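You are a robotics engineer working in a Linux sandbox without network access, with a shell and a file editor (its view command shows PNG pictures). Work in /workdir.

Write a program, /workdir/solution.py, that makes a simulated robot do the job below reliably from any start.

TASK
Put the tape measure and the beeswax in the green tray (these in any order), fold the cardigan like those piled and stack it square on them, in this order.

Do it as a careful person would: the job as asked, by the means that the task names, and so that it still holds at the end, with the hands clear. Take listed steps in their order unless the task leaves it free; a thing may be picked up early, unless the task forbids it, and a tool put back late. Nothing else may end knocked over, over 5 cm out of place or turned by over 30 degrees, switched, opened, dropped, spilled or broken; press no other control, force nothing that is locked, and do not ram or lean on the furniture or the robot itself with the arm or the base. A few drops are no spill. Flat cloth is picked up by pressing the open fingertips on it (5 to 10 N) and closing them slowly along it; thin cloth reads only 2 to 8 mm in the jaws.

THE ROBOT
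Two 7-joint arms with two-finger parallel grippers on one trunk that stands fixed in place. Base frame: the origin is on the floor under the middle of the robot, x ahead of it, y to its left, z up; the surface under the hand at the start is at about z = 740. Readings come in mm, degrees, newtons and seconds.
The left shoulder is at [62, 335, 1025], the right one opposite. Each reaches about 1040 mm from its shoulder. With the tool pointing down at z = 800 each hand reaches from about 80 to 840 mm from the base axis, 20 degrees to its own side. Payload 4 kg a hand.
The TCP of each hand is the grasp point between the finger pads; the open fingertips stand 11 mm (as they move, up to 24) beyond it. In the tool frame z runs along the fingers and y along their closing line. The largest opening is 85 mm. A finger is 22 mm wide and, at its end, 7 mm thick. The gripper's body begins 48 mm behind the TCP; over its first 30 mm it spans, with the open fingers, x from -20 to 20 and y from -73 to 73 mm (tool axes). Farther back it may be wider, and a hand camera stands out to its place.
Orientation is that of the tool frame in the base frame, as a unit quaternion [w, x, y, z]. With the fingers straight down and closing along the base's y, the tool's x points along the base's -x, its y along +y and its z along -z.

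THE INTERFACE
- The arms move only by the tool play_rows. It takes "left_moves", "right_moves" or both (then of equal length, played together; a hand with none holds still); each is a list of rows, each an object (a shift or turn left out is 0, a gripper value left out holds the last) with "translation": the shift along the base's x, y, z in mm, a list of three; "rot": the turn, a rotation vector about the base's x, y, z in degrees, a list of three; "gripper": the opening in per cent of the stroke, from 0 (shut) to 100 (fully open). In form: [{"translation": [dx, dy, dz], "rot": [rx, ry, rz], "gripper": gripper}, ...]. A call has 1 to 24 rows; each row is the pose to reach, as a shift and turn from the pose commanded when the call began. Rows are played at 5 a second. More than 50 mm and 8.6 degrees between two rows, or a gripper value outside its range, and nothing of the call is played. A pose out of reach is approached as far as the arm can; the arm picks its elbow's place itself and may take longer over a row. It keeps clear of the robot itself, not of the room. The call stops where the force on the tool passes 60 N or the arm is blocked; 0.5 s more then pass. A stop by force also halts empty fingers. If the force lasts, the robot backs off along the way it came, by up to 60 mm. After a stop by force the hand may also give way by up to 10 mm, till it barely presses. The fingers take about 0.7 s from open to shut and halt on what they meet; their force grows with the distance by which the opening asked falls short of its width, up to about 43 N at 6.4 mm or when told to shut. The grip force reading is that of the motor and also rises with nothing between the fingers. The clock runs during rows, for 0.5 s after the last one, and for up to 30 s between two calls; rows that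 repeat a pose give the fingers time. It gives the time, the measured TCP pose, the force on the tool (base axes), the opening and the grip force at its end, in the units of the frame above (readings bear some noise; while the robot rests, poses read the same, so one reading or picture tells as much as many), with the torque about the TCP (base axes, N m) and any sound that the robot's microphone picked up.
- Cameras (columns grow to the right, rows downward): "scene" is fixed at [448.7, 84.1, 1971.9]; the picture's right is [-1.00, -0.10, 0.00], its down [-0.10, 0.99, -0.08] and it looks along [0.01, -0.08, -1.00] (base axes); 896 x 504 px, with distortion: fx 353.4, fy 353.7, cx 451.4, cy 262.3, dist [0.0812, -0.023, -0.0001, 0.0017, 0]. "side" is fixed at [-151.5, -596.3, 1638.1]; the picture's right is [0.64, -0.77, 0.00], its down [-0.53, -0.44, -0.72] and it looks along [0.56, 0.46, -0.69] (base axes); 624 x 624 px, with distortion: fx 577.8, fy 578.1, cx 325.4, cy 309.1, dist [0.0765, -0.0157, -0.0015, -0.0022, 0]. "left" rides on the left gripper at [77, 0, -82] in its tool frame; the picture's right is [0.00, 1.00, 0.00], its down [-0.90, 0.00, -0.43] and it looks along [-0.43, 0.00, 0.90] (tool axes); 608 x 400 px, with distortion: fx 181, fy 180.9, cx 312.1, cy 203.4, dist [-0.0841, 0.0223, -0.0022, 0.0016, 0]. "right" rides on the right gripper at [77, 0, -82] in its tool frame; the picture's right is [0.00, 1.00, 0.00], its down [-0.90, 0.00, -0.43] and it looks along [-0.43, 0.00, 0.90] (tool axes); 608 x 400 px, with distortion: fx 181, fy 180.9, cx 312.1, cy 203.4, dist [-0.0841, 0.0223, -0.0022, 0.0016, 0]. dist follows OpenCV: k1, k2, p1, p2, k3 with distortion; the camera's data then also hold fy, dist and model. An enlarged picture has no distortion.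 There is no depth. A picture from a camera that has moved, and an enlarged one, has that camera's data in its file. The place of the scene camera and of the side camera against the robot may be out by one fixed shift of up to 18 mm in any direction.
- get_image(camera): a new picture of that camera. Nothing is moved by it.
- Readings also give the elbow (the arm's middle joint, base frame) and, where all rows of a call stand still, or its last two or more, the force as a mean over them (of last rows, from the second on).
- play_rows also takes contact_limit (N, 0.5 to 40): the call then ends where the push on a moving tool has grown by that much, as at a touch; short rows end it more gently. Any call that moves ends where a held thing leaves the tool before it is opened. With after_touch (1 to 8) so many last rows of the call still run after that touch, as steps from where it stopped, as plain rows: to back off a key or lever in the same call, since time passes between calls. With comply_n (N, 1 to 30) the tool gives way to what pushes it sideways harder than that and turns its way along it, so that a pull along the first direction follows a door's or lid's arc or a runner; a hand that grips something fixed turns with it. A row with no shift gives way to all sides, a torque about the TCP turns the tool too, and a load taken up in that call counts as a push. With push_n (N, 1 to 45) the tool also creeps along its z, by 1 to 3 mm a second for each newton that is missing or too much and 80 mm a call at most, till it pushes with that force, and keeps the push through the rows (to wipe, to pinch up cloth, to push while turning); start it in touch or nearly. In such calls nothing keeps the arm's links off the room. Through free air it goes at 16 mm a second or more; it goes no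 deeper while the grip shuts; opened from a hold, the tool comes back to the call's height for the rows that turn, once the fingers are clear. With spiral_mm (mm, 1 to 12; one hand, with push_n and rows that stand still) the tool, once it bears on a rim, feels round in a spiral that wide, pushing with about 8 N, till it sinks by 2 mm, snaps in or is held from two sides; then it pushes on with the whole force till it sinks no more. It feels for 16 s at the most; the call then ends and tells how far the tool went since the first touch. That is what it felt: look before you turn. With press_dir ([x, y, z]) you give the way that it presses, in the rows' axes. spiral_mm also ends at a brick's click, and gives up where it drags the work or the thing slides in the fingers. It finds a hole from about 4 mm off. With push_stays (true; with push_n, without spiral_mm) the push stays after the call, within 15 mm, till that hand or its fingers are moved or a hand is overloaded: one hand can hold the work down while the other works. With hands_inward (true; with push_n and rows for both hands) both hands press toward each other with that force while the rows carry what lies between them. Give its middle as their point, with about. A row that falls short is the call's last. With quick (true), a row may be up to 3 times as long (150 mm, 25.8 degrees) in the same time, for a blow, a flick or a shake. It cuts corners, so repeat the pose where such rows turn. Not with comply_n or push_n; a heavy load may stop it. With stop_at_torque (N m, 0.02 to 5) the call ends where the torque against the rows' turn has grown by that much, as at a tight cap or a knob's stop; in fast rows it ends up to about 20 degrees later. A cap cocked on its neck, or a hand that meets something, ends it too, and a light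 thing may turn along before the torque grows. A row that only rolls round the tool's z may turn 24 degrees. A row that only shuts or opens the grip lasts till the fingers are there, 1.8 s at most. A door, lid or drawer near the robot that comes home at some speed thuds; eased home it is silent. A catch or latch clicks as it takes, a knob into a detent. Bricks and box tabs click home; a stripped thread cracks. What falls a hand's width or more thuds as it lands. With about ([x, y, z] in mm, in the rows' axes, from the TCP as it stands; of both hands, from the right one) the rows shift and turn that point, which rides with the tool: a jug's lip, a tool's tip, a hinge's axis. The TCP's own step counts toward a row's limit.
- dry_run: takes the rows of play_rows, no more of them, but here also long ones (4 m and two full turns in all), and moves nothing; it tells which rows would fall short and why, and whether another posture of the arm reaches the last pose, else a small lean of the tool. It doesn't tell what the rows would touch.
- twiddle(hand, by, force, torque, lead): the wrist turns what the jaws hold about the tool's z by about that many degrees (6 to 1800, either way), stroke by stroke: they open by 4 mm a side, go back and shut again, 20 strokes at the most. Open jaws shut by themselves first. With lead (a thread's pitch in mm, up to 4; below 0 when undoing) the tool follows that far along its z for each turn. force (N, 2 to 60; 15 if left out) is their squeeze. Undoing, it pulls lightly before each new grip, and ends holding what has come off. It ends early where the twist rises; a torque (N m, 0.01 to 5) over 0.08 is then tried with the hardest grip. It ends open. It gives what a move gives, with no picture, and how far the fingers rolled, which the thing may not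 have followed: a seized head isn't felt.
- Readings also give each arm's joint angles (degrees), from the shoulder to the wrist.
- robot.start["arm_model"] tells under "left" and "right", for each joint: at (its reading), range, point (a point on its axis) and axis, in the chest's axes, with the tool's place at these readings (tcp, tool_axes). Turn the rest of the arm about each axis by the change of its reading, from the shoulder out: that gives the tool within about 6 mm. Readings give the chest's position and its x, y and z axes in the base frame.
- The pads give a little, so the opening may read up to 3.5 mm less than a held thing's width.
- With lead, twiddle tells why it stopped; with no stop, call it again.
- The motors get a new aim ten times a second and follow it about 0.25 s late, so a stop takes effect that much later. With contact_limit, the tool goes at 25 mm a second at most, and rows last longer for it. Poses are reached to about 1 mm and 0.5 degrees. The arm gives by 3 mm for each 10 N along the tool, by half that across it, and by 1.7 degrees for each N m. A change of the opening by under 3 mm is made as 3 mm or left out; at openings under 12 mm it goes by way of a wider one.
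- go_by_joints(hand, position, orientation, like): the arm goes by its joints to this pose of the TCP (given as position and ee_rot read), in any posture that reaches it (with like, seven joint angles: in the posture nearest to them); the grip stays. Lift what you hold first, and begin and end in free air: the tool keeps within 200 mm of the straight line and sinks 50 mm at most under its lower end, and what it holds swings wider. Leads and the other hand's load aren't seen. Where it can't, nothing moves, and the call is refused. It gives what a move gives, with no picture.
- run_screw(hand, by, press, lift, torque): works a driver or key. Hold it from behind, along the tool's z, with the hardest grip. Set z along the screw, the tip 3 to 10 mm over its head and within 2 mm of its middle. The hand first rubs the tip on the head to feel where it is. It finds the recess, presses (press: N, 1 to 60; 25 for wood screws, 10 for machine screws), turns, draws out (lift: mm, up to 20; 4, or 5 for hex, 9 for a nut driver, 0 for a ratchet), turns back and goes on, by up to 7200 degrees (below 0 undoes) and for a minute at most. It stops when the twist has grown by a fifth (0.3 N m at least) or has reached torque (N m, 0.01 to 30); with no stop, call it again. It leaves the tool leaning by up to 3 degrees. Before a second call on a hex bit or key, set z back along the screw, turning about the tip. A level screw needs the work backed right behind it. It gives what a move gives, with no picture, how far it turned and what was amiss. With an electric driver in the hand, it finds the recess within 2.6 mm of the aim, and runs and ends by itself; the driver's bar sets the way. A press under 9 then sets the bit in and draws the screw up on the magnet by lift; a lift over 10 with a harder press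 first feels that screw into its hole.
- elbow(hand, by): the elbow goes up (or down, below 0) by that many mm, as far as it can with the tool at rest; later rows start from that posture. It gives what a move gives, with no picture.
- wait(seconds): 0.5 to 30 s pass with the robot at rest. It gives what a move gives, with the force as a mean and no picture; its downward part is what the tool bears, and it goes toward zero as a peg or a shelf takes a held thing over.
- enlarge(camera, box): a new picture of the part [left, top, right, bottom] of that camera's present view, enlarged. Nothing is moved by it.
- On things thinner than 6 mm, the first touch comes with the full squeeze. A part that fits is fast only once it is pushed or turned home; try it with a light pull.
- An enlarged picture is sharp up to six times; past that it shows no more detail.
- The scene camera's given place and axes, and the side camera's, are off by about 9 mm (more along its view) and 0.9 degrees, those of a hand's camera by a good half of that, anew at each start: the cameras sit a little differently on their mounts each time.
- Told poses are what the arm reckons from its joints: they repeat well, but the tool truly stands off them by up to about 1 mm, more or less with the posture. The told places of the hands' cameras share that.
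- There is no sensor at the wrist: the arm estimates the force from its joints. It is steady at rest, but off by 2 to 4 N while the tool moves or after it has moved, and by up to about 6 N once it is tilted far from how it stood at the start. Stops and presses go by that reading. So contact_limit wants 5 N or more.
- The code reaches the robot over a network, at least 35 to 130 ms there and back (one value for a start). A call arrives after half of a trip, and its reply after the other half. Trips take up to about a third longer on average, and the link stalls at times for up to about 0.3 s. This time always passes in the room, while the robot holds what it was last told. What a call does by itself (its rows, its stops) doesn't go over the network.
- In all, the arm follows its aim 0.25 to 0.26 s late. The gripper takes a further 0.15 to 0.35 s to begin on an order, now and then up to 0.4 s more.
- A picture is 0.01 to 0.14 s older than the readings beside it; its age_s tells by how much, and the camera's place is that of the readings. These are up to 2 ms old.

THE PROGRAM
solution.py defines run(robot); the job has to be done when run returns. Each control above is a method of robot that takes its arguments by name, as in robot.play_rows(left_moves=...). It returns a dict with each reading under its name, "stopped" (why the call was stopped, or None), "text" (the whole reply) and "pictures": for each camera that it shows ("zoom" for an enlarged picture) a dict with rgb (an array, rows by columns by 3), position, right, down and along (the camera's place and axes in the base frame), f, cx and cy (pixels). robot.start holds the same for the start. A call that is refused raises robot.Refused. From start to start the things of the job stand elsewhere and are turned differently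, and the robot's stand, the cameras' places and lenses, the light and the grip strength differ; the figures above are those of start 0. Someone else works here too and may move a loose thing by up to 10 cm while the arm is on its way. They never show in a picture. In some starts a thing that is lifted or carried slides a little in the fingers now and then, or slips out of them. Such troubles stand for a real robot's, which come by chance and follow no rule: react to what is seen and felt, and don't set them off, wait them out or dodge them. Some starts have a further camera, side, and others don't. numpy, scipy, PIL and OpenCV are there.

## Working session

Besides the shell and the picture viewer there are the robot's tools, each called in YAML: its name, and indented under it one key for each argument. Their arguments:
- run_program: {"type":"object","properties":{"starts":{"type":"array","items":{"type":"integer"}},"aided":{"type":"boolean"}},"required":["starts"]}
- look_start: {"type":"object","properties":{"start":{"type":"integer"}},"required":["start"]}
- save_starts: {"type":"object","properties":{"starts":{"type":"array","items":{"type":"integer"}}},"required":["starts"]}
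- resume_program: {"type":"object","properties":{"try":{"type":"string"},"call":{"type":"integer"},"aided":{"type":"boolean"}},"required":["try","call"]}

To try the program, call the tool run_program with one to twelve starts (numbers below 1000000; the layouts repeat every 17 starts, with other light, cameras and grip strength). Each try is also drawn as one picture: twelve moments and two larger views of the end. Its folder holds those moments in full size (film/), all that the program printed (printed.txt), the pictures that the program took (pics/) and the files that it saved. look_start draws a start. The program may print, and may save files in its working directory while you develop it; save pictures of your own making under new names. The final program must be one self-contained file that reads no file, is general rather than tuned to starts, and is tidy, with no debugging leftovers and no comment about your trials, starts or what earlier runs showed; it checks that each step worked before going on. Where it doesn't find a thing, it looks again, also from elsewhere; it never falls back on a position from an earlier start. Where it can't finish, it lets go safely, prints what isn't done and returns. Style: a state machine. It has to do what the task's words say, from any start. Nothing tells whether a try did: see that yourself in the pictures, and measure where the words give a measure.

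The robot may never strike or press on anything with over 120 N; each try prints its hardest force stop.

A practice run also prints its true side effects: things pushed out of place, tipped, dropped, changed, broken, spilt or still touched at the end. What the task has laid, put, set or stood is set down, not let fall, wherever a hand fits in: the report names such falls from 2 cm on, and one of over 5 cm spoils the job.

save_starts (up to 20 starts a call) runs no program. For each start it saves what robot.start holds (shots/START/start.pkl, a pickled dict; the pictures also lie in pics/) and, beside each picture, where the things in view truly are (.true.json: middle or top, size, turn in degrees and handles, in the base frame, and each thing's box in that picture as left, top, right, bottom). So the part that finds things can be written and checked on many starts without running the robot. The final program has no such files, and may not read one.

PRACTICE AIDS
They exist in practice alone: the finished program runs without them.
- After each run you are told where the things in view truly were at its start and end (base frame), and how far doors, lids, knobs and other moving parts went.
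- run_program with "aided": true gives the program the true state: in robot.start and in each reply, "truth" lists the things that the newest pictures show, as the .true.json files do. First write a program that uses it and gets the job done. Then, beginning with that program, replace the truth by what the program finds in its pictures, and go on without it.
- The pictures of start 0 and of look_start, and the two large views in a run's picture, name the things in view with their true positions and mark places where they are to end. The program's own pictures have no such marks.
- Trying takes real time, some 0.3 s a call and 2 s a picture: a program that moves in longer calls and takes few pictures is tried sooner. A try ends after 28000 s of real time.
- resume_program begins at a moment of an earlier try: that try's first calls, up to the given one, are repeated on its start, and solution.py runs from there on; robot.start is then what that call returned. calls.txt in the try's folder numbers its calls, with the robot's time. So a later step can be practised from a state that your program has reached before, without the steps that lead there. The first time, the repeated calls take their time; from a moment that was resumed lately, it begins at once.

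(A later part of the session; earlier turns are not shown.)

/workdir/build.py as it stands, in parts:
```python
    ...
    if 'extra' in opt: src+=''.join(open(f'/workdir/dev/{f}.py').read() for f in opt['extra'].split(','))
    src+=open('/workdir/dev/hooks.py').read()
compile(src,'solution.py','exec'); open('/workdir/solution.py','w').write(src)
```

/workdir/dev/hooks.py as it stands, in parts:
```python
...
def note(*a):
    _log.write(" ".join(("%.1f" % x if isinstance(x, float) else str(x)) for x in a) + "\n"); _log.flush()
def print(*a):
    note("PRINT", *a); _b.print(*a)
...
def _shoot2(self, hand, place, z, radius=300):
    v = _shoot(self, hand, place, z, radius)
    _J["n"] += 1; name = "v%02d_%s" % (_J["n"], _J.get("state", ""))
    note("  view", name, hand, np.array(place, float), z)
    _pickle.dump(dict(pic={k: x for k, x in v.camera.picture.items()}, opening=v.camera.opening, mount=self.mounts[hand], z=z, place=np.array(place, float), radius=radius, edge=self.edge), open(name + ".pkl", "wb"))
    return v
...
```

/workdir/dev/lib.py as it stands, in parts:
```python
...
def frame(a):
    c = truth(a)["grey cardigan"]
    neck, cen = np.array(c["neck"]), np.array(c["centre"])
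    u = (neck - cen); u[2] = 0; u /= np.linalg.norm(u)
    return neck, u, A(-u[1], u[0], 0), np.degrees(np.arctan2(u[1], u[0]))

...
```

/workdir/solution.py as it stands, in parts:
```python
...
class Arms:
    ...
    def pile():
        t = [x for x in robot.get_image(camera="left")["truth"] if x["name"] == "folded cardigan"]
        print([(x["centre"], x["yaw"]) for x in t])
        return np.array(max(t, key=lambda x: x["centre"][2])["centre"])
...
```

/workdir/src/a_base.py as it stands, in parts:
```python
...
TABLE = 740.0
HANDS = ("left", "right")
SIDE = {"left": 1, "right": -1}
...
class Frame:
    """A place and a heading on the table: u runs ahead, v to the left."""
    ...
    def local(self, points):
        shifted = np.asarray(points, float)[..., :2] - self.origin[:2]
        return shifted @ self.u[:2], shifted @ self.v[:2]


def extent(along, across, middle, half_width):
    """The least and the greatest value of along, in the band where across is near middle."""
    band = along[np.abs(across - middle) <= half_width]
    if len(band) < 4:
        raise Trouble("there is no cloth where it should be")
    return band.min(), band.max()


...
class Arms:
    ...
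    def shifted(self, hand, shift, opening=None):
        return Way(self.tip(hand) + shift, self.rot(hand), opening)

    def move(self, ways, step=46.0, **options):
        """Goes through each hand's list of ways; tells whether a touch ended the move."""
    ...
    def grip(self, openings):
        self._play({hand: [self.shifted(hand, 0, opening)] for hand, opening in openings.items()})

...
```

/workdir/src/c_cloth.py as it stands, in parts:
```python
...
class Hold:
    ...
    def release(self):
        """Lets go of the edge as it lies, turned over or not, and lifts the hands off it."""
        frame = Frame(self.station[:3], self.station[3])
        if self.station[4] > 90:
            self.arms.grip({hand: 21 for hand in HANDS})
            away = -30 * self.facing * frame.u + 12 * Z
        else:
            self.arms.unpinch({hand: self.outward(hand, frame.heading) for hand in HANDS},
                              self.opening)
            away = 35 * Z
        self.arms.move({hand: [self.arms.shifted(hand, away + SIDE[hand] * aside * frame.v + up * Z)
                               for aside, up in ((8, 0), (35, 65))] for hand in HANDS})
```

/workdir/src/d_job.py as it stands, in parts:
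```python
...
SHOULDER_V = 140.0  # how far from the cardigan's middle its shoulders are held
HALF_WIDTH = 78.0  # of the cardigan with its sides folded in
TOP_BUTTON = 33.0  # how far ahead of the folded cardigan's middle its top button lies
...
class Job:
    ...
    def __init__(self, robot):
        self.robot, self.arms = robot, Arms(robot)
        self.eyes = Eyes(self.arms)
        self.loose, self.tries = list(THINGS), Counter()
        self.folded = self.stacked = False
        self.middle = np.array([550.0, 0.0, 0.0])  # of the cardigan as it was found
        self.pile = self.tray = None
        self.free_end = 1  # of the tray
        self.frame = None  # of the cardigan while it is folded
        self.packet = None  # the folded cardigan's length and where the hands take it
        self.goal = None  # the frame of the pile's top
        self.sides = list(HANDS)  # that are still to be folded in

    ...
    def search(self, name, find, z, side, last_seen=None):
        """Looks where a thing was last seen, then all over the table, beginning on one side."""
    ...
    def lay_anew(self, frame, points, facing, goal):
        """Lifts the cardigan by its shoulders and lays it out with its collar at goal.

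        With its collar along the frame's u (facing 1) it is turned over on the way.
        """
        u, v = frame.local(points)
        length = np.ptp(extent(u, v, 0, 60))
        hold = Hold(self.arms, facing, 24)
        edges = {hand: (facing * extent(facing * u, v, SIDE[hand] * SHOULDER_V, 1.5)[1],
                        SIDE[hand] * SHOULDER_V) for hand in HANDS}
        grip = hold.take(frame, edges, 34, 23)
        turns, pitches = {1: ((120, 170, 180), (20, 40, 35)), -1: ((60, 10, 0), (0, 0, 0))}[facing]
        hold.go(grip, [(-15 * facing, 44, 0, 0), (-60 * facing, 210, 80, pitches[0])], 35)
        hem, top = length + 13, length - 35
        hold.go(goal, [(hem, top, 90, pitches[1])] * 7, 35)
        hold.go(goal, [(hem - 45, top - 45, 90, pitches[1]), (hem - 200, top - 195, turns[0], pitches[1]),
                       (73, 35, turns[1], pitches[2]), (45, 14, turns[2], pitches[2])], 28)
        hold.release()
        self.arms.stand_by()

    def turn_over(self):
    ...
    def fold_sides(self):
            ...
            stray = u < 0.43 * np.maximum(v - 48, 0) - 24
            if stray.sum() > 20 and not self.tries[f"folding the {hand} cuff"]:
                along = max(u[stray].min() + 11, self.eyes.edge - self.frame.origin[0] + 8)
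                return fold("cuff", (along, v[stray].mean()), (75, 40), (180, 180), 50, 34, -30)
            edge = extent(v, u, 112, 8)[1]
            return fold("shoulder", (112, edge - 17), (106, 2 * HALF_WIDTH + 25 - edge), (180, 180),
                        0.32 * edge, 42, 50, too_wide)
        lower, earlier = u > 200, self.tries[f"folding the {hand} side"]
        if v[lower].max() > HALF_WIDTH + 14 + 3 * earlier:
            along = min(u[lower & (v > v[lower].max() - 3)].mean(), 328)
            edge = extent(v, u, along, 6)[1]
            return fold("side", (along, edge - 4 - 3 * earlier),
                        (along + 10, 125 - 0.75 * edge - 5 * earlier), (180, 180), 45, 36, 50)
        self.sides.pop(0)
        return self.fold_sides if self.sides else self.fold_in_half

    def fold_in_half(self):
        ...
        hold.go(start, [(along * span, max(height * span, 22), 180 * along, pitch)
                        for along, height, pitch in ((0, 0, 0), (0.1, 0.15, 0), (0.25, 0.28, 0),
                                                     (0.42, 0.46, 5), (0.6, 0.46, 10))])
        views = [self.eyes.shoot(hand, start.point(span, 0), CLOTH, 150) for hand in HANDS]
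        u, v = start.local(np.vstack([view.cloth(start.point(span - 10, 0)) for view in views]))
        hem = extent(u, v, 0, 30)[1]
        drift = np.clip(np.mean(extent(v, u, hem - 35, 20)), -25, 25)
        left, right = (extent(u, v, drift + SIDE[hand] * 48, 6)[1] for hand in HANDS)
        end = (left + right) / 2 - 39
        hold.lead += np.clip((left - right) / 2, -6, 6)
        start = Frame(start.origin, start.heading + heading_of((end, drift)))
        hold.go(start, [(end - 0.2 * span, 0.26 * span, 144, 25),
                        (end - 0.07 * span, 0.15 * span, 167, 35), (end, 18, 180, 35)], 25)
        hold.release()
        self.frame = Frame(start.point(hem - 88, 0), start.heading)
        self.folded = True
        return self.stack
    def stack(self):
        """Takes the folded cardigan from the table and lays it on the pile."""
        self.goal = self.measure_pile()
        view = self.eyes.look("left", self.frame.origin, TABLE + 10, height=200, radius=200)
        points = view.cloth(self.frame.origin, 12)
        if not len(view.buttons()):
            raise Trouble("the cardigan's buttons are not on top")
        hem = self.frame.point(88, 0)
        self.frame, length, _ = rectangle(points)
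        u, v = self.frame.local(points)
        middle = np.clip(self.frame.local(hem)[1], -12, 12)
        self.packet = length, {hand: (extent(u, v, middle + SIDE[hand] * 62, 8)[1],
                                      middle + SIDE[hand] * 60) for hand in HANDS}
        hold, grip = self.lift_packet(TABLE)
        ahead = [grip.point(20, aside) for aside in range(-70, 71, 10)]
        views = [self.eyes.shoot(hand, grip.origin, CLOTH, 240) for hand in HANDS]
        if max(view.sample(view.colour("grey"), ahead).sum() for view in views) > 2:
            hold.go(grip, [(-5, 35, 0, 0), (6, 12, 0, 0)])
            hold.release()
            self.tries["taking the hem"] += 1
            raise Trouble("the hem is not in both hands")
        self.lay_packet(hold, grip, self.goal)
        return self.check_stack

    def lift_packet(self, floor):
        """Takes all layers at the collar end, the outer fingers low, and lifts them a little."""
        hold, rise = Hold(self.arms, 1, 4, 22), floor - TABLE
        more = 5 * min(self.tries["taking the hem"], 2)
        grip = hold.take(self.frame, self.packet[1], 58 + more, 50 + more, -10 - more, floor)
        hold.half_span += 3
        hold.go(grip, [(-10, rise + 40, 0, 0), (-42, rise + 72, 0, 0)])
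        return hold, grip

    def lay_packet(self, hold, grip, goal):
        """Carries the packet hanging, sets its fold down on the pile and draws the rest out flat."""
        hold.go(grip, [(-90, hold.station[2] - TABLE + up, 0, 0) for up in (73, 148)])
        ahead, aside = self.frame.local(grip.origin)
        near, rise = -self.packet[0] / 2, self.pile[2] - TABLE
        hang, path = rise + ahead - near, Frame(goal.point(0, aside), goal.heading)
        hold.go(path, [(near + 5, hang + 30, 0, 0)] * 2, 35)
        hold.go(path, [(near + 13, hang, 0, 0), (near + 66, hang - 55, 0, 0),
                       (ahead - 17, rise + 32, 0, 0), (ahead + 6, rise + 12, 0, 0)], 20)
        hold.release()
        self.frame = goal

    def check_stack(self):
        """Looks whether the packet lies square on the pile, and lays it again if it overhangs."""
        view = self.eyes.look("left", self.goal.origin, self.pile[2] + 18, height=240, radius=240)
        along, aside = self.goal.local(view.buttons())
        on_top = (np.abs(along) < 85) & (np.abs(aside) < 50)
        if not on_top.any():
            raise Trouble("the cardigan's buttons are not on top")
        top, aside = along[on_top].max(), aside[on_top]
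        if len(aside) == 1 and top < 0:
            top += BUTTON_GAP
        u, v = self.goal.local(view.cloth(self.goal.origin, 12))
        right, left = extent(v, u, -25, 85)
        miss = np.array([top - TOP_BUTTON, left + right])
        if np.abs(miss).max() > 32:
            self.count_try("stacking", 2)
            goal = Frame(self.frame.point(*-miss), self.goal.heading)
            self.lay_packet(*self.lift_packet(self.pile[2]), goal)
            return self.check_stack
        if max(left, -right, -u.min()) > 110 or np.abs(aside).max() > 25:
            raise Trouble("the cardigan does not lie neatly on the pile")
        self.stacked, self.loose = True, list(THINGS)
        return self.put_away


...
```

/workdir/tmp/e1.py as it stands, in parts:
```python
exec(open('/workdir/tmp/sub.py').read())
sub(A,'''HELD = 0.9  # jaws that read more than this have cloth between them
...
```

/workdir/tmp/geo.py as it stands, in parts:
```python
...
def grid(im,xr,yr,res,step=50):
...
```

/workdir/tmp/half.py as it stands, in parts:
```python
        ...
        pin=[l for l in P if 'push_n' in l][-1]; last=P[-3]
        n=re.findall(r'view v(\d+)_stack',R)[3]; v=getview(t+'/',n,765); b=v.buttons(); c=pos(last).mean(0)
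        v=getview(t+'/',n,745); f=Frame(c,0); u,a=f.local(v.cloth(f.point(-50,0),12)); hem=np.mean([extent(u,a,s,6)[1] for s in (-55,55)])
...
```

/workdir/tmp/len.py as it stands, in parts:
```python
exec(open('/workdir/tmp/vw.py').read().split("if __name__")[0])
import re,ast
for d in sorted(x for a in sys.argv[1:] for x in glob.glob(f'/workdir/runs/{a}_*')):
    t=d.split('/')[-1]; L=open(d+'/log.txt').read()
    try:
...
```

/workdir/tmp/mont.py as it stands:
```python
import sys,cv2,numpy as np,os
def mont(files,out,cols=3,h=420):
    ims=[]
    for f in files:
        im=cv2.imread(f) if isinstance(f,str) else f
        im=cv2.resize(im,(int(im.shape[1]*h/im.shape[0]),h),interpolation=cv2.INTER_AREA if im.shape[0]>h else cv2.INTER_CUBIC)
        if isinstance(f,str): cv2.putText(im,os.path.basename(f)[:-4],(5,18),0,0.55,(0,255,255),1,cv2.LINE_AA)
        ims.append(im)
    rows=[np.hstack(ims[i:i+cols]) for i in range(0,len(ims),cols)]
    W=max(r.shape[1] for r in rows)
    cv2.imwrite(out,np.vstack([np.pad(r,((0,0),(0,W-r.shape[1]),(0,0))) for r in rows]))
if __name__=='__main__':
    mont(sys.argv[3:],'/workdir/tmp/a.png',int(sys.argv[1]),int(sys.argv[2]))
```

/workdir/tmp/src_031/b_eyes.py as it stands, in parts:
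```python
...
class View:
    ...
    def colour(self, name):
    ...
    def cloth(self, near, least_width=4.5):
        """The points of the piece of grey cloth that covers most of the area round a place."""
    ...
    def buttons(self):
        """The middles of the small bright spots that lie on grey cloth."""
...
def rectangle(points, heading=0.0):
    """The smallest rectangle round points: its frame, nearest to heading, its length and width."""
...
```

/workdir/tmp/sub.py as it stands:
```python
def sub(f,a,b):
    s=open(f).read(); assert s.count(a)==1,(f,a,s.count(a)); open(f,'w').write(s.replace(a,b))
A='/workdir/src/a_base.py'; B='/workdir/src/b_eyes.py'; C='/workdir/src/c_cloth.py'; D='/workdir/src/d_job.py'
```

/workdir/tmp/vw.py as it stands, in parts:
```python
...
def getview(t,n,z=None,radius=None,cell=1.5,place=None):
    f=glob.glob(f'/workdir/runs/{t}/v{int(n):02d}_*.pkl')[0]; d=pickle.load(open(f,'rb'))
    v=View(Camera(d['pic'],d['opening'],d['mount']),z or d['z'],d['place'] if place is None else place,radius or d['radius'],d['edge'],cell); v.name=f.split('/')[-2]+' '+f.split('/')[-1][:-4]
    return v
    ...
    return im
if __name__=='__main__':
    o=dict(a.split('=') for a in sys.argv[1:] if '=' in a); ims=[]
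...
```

View /workdir/tmp/a.png

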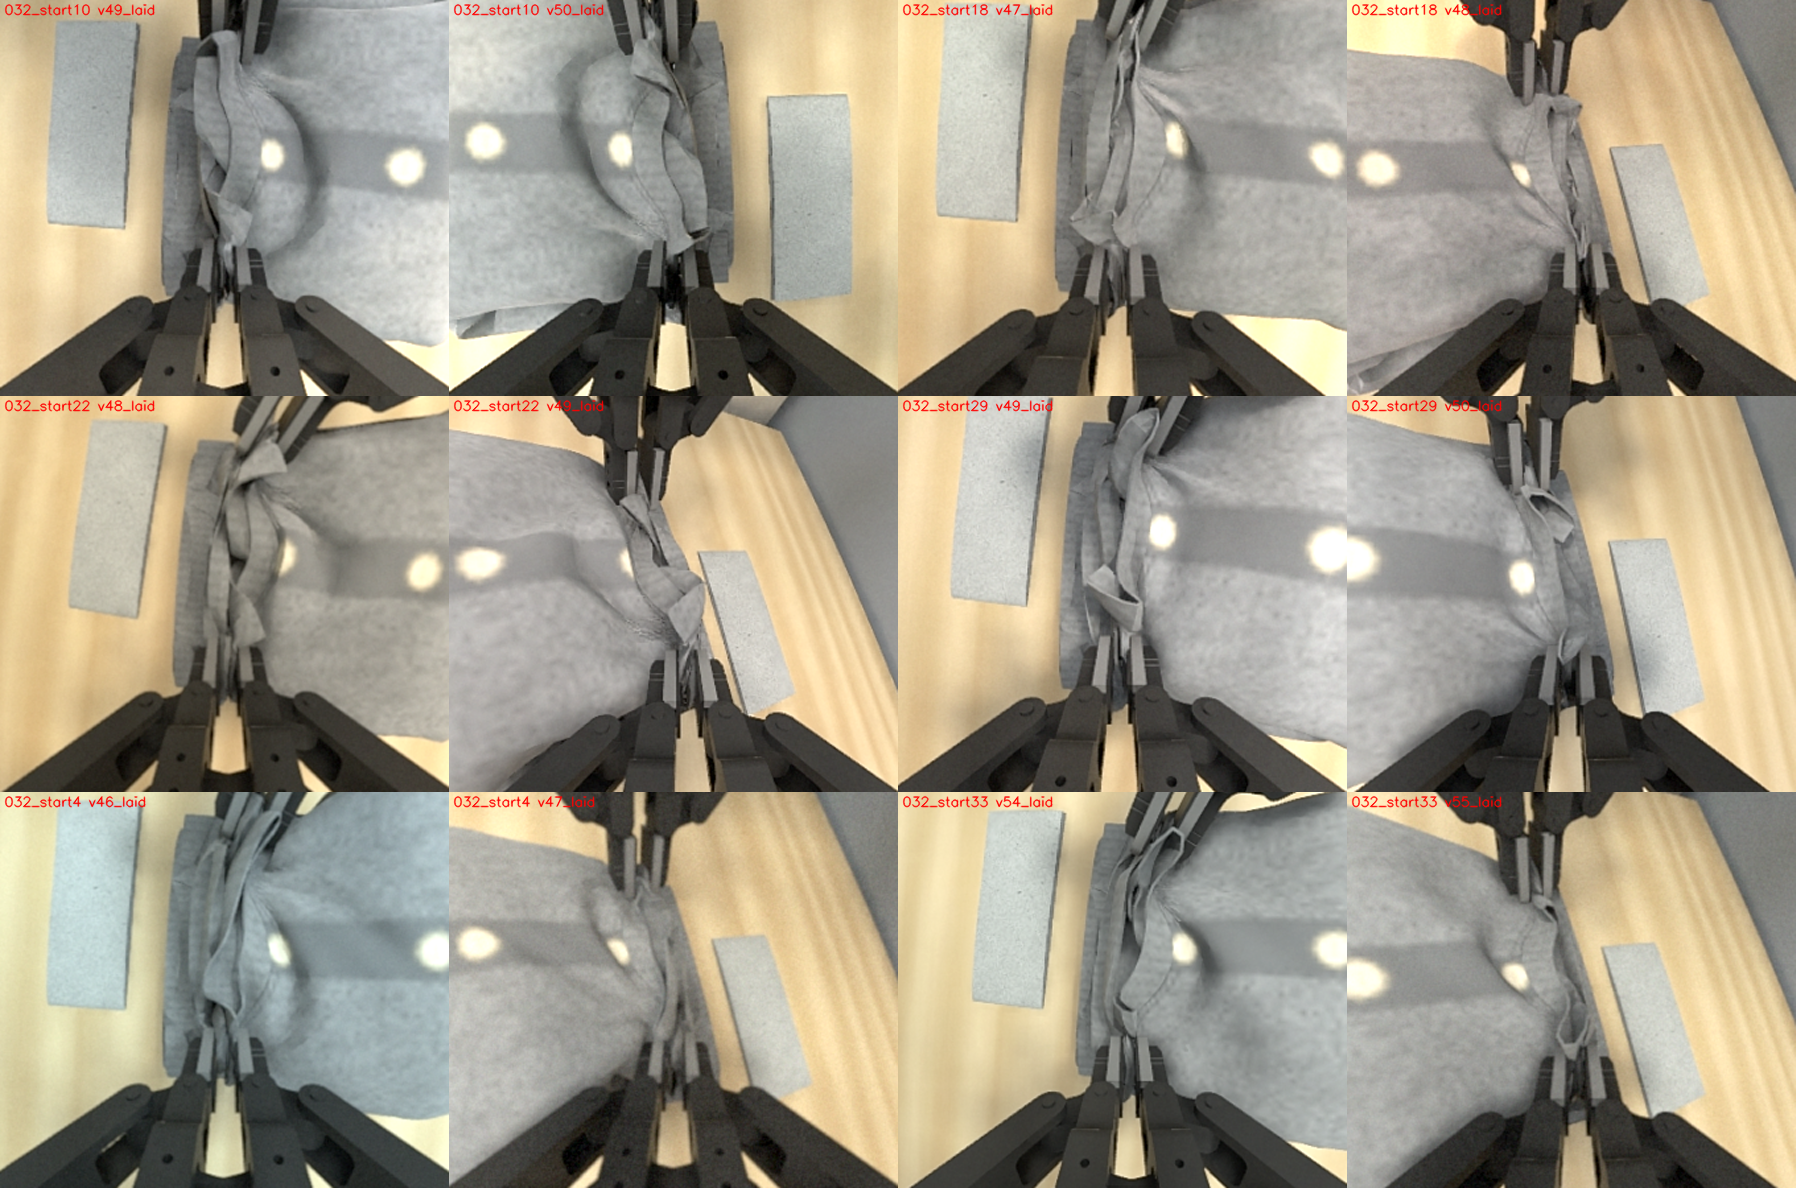

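```bash
cd /workdir; cat > tmp/pre.py <<'E'
exec(open('/workdir/tmp/vw.py').read().split("if __name__")[0])
import re,ast
R=[]
for d in sorted(x for a in sys.argv[1:] for x in glob.glob(f'/workdir/runs/{a}_*')):
    t=d.split('/')[-1]; L=open(d+'/log.txt').read()
    try:
        n=re.findall(r'view v(\d+)_stack',L)[3]; v=getview(t+'/',n,757); c=v.grid.mean((0,1)); P=v.cloth(c,12); f,l,w=rectangle(P); u,a=f.local(P)
        W=[np.ptp(extent(a,u,m,3)) for m in (-60,-30,0,30,60)]
        b=getview(t+'/',re.findall(r'view v(\d+)_stack',L)[2],790).buttons(); 
        g=getview(t+'/',3,745).row(4,9)
        C=np.array([[u[k],a[k]] for k in (np.argmax(s*u+r*a) for s in (-1,1) for r in (-1,1))])
        print(t,'rect %.0f x %.0f'%(l,w),'widths',np.round(W),'len',np.round([np.ptp(extent(u,a,m,3)) for m in (-55,0,55)]),'corner-based %.0f x %.0f'%(C[2:,0].mean()-C[:2,0].mean(),C[1::2,1].mean()-C[::2,1].mean()),'fill %.2f'%(len(P)*2.25/l/w),'pile gap %.1f'%np.ptp(b[:,0]),'own %.1f'%np.linalg.norm(np.diff(g,axis=0),axis=1).mean())
        R.append([l,w,np.mean(W)])
    except Exception as e: print(t,repr(e))
print(np.mean(R,0),np.std(R,0))
E
python3 tmp/pre.py 032
```

```text
032_start10 rect 171 x 186 widths [182. 185. 182. 177. 177.] len [165. 170. 171.] corner-based 150 x 176 fill 0.95 pile gap 67.0 own 66.3
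032_start18 rect 180 x 170 widths [164. 163. 163. 164. 167.] len [172. 175. 172.] corner-based 166 x 158 fill 0.94 pile gap 66.7 own 65.2
032_start19 rect 177 x 170 widths [166. 164. 162. 162. 160.] len [172. 176. 177.] corner-based 164 x 153 fill 0.95 pile gap 66.3 own 65.6
032_start20 rect 173 x 155 widths [153. 150. 146. 144. 153.] len [161. 170. 170.] corner-based 156 x 143 fill 0.93 pile gap 67.0 own 66.2
032_start22 rect 171 x 169 widths [168. 166. 166. 163. 161.] len [163. 168. 169.] corner-based 162 x 159 fill 0.96 pile gap 66.6 own 67.5
032_start23 rect 174 x 169 widths [169. 157. 158. 158. 166.] len [157. 170. 167.] corner-based 155 x 156 fill 0.90 pile gap 66.6 own 66.9
032_start24 rect 176 x 158 widths [154. 152. 148. 148. 144.] len [170. 174. 174.] corner-based 164 x 143 fill 0.94 pile gap 67.2 own 71.1
032_start28 rect 174 x 185 widths [168. 172. 172. 175. 179.] len [173. 172. 169.] corner-based 164 x 169 fill 0.92 pile gap 67.3 own 68.6
032_start29 rect 173 x 167 widths [165. 165. 164. 164. 162.] len [165. 170. 170.] corner-based 160 x 160 fill 0.96 pile gap 67.0 own 68.5
032_start33 rect 178 x 176 widths [171. 168. 165. 162. 158.] len [177. 177. 174.] corner-based 166 x 154 fill 0.93 pile gap 67.2 own 68.2
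032_start4 rect 175 x 170 widths [168. 168. 162. 161. 158.] len [170. 173. 174.] corner-based 165 x 150 fill 0.95 pile gap 66.9 own 64.5
032_start8 rect 176 x 168 widths [162. 162. 160. 164. 165.] len [170. 172. 172.] corner-based 163 x 159 fill 0.95 pile gap 67.1 own 68.2
[174.9 170.1 163.4] [2.5 8.8 8.1]
```

```bash
cd /workdir; cat > tmp/wid.py <<'E'
exec(open('/workdir/tmp/vw.py').read().split("if __name__")[0])
import re,ast
for d in sorted(x for a in sys.argv[1:] for x in glob.glob(f'/workdir/runs/{a}_*')):
    t=d.split('/')[-1]; L=open(d+'/log.txt').read().split('\n'); out=t[:3]+t[9:]+'\t'
    for i,l in enumerate(L):
        m=re.match(r'  view v(\d+)_held (\w+)',l)
        if not m: continue
        fold=[x for x in L[:i] if x.startswith('  FOLD')][-1]; o=[float(x) for x in re.search(r'frame \[([^\]]*)\]',fold)[1].split()]; f=Frame(o,0)
        pl=float(re.match(r'  FOLD \w+ \[ *([-\d.]+) +([-\d.]+)',fold)[2]); w=re.search(r' w([\d.]+)',[x for x in L[:i] if 'push_n' in x][-1])[1]
        v=getview(t+'/',m[1]); a,b=f.local(v.grid[v.colour('wood')]); e=[]
        for s in (1,-1):
            x=s*b[(abs(a-160)<25)&(s*b>50)]; e.append(np.sort(x)[30] if len(x)>100 else 0)
        F=re.match(r'  FURTHER (.*)',L[i+1]); F=float(F[1]) if F else 0
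        E=[x for x in L[i:] if 'EDGES' in x][0].split(); l_=list(map(int,E[2:9])); r_=list(map(int,E[10:17]))
        if m[2]=='left': out+='L p%3.0f w%s held %3.0f F%3.0f -> %s'%(pl,w,e[0],F,' '.join('%3d'%x for x in l_[::2]))
        else: out+=' | R p%3.0f w%s held %3.0f+%3.0f=%3.0f F%3.0f -> R %s W %s'%(-pl,w,e[1],e[0],e[0]+e[1],F,' '.join('%3d'%x for x in r_[::2]),' '.join('%3d'%x for x in np.add(l_,r_)[::2]))
    print(out)
E
python3 tmp/wid.py 029 031 032
```

```text
0290	L p180 w3.2 held  81 F  2 ->  74  80  84  87 | R p166 w2.0 held  87+ 81=168 F 14 -> R  77  82  85  84 W 154 164 170 172
02911	L p182 w3.2 held  84 F  8 ->  80  80  81  81 | R p164 w4.1 held  77+ 81=158 F -7 -> R  77  73  94 111 W 160 156 179 191
02912	L p162 w2.0 held  91 F 23 ->  75  81  84  87 | R p182 w3.2 held  78+ 81=159 F -4 -> R  77  81  85  88 W 157 166 171 176
02913	L p166 w2.0 held  87 F 14 ->  77  83  86  87 | R p159 w2.0 held  92+ 84=176 F 23 -> R  74  81  84  84 W 157 170 175 176
02916	L p200 w4.0 held  95 F 29 ->  62  74  84 104 | R p159 w2.0 held 103+ 75=178 F 45 -> R  62  78  91 105 W 139 160 177 194
02919	L p156 w7.6 held  74 F-13 ->  74  74  78  78 | R p158 w4.8 held  70+ 78=148 F-19 -> R  78  70  84 102 W 158 150 163 176
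02921	L p165 w3.6 held  83 F  5 ->  83  78  80  80 | R p164 w4.8 held  82+ 81=164 F  5 -> R  78  84  87  81 W 170 167 170 161
02922	L p160 w3.6 held  72 F-16 ->  77  74  74 116 | R p164 w2.0 held  93+ 77=170 F 26 -> R  71  78  88 100 W 159 161 167 185
02924	L p180 w3.1 held  91 F 23 ->  72  80  87  95 | R p162 w6.6 held  77+ 82=159 F -7 -> R  81  72  84 103 W 155 152 173 191
02927	L p165 w3.6 held  78 F -4 ->  78  77  72 111 | R p176 w2.9 held  74+ 81=154 F-13 -> R  75  78  79  82 W 163 163 158 167
0293	L p165 w3.0 held  83 F  5 ->  77  81  86  86 | R p164 w4.4 held  79+ 83=162 F -1 -> R  81  76  87  96 W 161 161 173 181
0298	L p158 w7.7 held  76 F -7 ->  78  74  77 102 | R p174 w3.6 held  78+ 76=154 F -4 -> R  80  79  87  91 W 160 156 164 176
03110	L p198 w3.8 held  77 F -3 ->  71  75  83  87 | R p154 w5.2 held  75+ 80=154 F -6 -> R  80  73  72  75 W 154 150 155 160
03118	L p152 w3.6 held  76 F -3 ->  81  77  75 111 | R p162 w3.2 held  81+ 78=159 F  6 -> R  75  73  79  81 W 164 156 155 148
03119	L p174 w5.6 held  75 F -6 ->  72  75  75  78 | R p178 w2.8 held  94+ 78=172 F 33 -> R  63  72  78 105 W 148 158 160 184
03120	L p159 w7.2 held  75 F -6 ->  80  74  75 114 | R p156 w1.6 held 131+ 73=204 F 35 -> R 114 117 121 130 W 200 196 194 197 | R p100 w7.2 held  96+  0= 96 F 35 -> R  83  78 129 126 W 175 163 205 190
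03122	L p165 w3.2 held  80 F  3 ->  77  80  84  89 | R p152 w4.0 held  75+ 83=158 F -6 -> R  87  82  75  93 W 170 168 164 182
03123	L p166 w2.3 held  87 F 18 ->  69  77  80  84 | R p159 w2.0 held  87+ 78=165 F 18 -> R  75  81  85  88 W 151 163 171 176
03124	L p166 w5.1 held  78 F  0 ->  77  80  81  83 | R p166 w2.0 held  93+ 81=174 F 30 -> R  68  75  75  72 W 165 170 164 157
03126	L p174 w3.3 held  83 F  9 ->  72  75  78  84 | R p184 w3.3 held  79+ 78=158 F  3 -> R  66  67  79  90 W 152 152 162 172
03132	L p172 w2.7 held  81 F  6 ->  72  74  78  78 | R p160 w3.5 held  67+ 75=142 F-21 -> R  78  72  70  94 W 154 152 149 170
03133	L p170 w3.7 held  78 F  0 ->  75  78  80  81 | R p160 w3.2 held  87+ 81=168 F 18 -> R  68  75  94 114 W 156 163 180 199
0314	L p165 w2.4 held  85 F 15 ->  68  77  83  86 | R p166 w4.3 held  74+ 79=153 F -9 -> R  78  78  78  76 W 149 158 161 164
0318	L p165 w3.2 held  80 F  3 ->  81  81  81  78 | R p154 w4.1 held  75+ 83=158 F -6 -> R  78  70  70  64 W 163 155 153 143
03210	L p171 w3.8 held  76 F -3 ->  74  74  75 111 | R p166 w2.8 held  80+ 76=156 F  3 -> R  74  79  85  88 W 157 159 165 162
03218	L p156 w4.3 held  76 F -3 ->  80  80  81  75 | R p159 w2.4 held  92+ 79=171 F 27 -> R  75  79  85  88 W 160 162 165 165
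03219	L p164 w6.4 held  74 F -9 ->  74  72  75 104 | R p171 w3.6 held  75+ 78=153 F -6 -> R  78  79  85  91 W 157 156 162 168
03220	L p159 w6.0 held  72 F-12 ->  72  71  72 107 | R p165 w6.4 held  74+ 70=144 F -9 -> R  75  73  91 108 W 154 147 162 175
03222	L p162 w3.6 held  78 F  0 ->  75  80  84  86 | R p160 w4.3 held  80+ 82=162 F  3 -> R  80  78  82  81 W 159 161 168 167
03223	L p158 w3.5 held  73 F -9 ->  78  75  72  68 | R p154 w6.4 held  86+ 76=162 F 15 -> R  72  78  87  90 W 161 161 164 160
03224	L p190 w3.1 held  87 F 18 ->  68  75  83  90 | R p164 w2.7 held  97+ 78=176 F 35 -> R  56  61  78  97 W 142 147 163 174
03228	L p183 w3.4 held  80 F  3 ->  80  81  84  86 | R p171 w3.0 held  84+ 83=166 F 12 -> R  69  72  78  79 W 155 158 167 167
03229	L p172 w6.3 held  86 F 15 ->  69  74  81  86 | R p183 w3.3 held  78+ 78=156 F -0 -> R  77  85  88  94 W 154 167 173 179
03233	L p159 w3.9 held  72 F-12 ->  74  72  74  78 | R p160 w3.2 held  87+ 78=165 F 18 -> R  60  73  90 117 W 158 165 176 199
0324	L p162 w3.1 held  75 F -6 ->  68  74  77  78 | R p162 w3.1 held  82+ 77=159 F  9 -> R  84  85  82  78 W 160 164 162 157
0328	L p165 w2.0 held  93 F 30 ->  69  75  84  89 | R p159 w6.8 held  79+ 80=159 F  3 -> R  80  73  76 112 W 150 150 161 200
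```

```bash
cd /workdir; cp -r src tmp/src_032; python3 - <<'E'
exec(open('/workdir/tmp/sub.py').read())
sub(D,'HALF_WIDTH = 78.0','HALF_WIDTH = 85.0')
sub(D,'v[lower].max() > HALF_WIDTH + 14 + 3 * earlier','v[lower].max() > HALF_WIDTH + 12 + 3 * earlier')
sub(D,'(along + 10, 125 - 0.75 * edge - 5 * earlier)','(along + 10, 143 - 0.75 * edge - 8 * earlier)')
sub(D,'end = (left + right) / 2 - 39','end = (left + right) / 2 - 43')
sub(D,'''        self.packet = length, {hand: (extent(u, v, middle + SIDE[hand] * 62, 8)[1],
                                      middle + SIDE[hand] * 60) for hand in HANDS}
''','''        self.packet = length, {hand: (extent(u, v, middle + SIDE[hand] * 65, 8)[1],
                                      middle + SIDE[hand] * 64) for hand in HANDS}
''')
sub(D,'58 + more, 50 + more','61 + more, 53 + more')
sub(D,'(ahead + 6, rise + 12, 0, 0)','(ahead + 7, rise + 12, 0, 0)')
sub(D,'''        hold.release()
        self.frame = goal
''','''        self.frame, self.on_pile = goal, True
        hold.release()
''')
sub(D,'''lays it on the pile."""
        self.goal =''','''lays it on the pile."""
        if self.on_pile:
            return self.check_stack
        self.goal =''')
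sub(D,'self.folded = self.stacked = False','self.folded = self.on_pile = self.stacked = False')
sub(D,'np.abs(miss).max() > 32','np.abs(miss).max() > 34')
sub(D,'-u.min()) > 110','-u.min()) > 117')
sub(C,'''        if self.station[4] > 90:
            self.arms.grip({hand: 21 for hand in HANDS})
            away = -30 * self.facing * frame.u + 12 * Z
''','''        back = -30 * self.facing * frame.u
        if self.station[4] > 90:
            self.arms.grip({hand: 21 for hand in HANDS})
            clear = back + 12 * Z
''')
sub(C,'''            away = 35 * Z
        self.arms.move({hand: [self.arms.shifted(hand, away + SIDE[hand] * aside * frame.v + up * Z)
                               for aside, up in ((8, 0), (35, 65))] for hand in HANDS})
''','''            clear = 40 * Z
        self.arms.move({hand: [self.arms.shifted(hand, shift + SIDE[hand] * aside * frame.v)
                               for shift, aside in ((clear, 8), (back + 90 * Z, 35))]
                        for hand in HANDS})
''')
sub('/workdir/dev/hooks.py','''    _J["n"] += 1; name''','''    if _J.get("state") == "stack" and z == TABLE + 10:
        for t in self.arms.robot.get_image(camera=hand).get("truth", []):
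            if t["name"] == "grey cardigan": note("  PRE", t["corners"], t["neck"], t["top_z"])
    _J["n"] += 1; name''')
E
python3 build.py extra=probe
```

```text
(no output)
```

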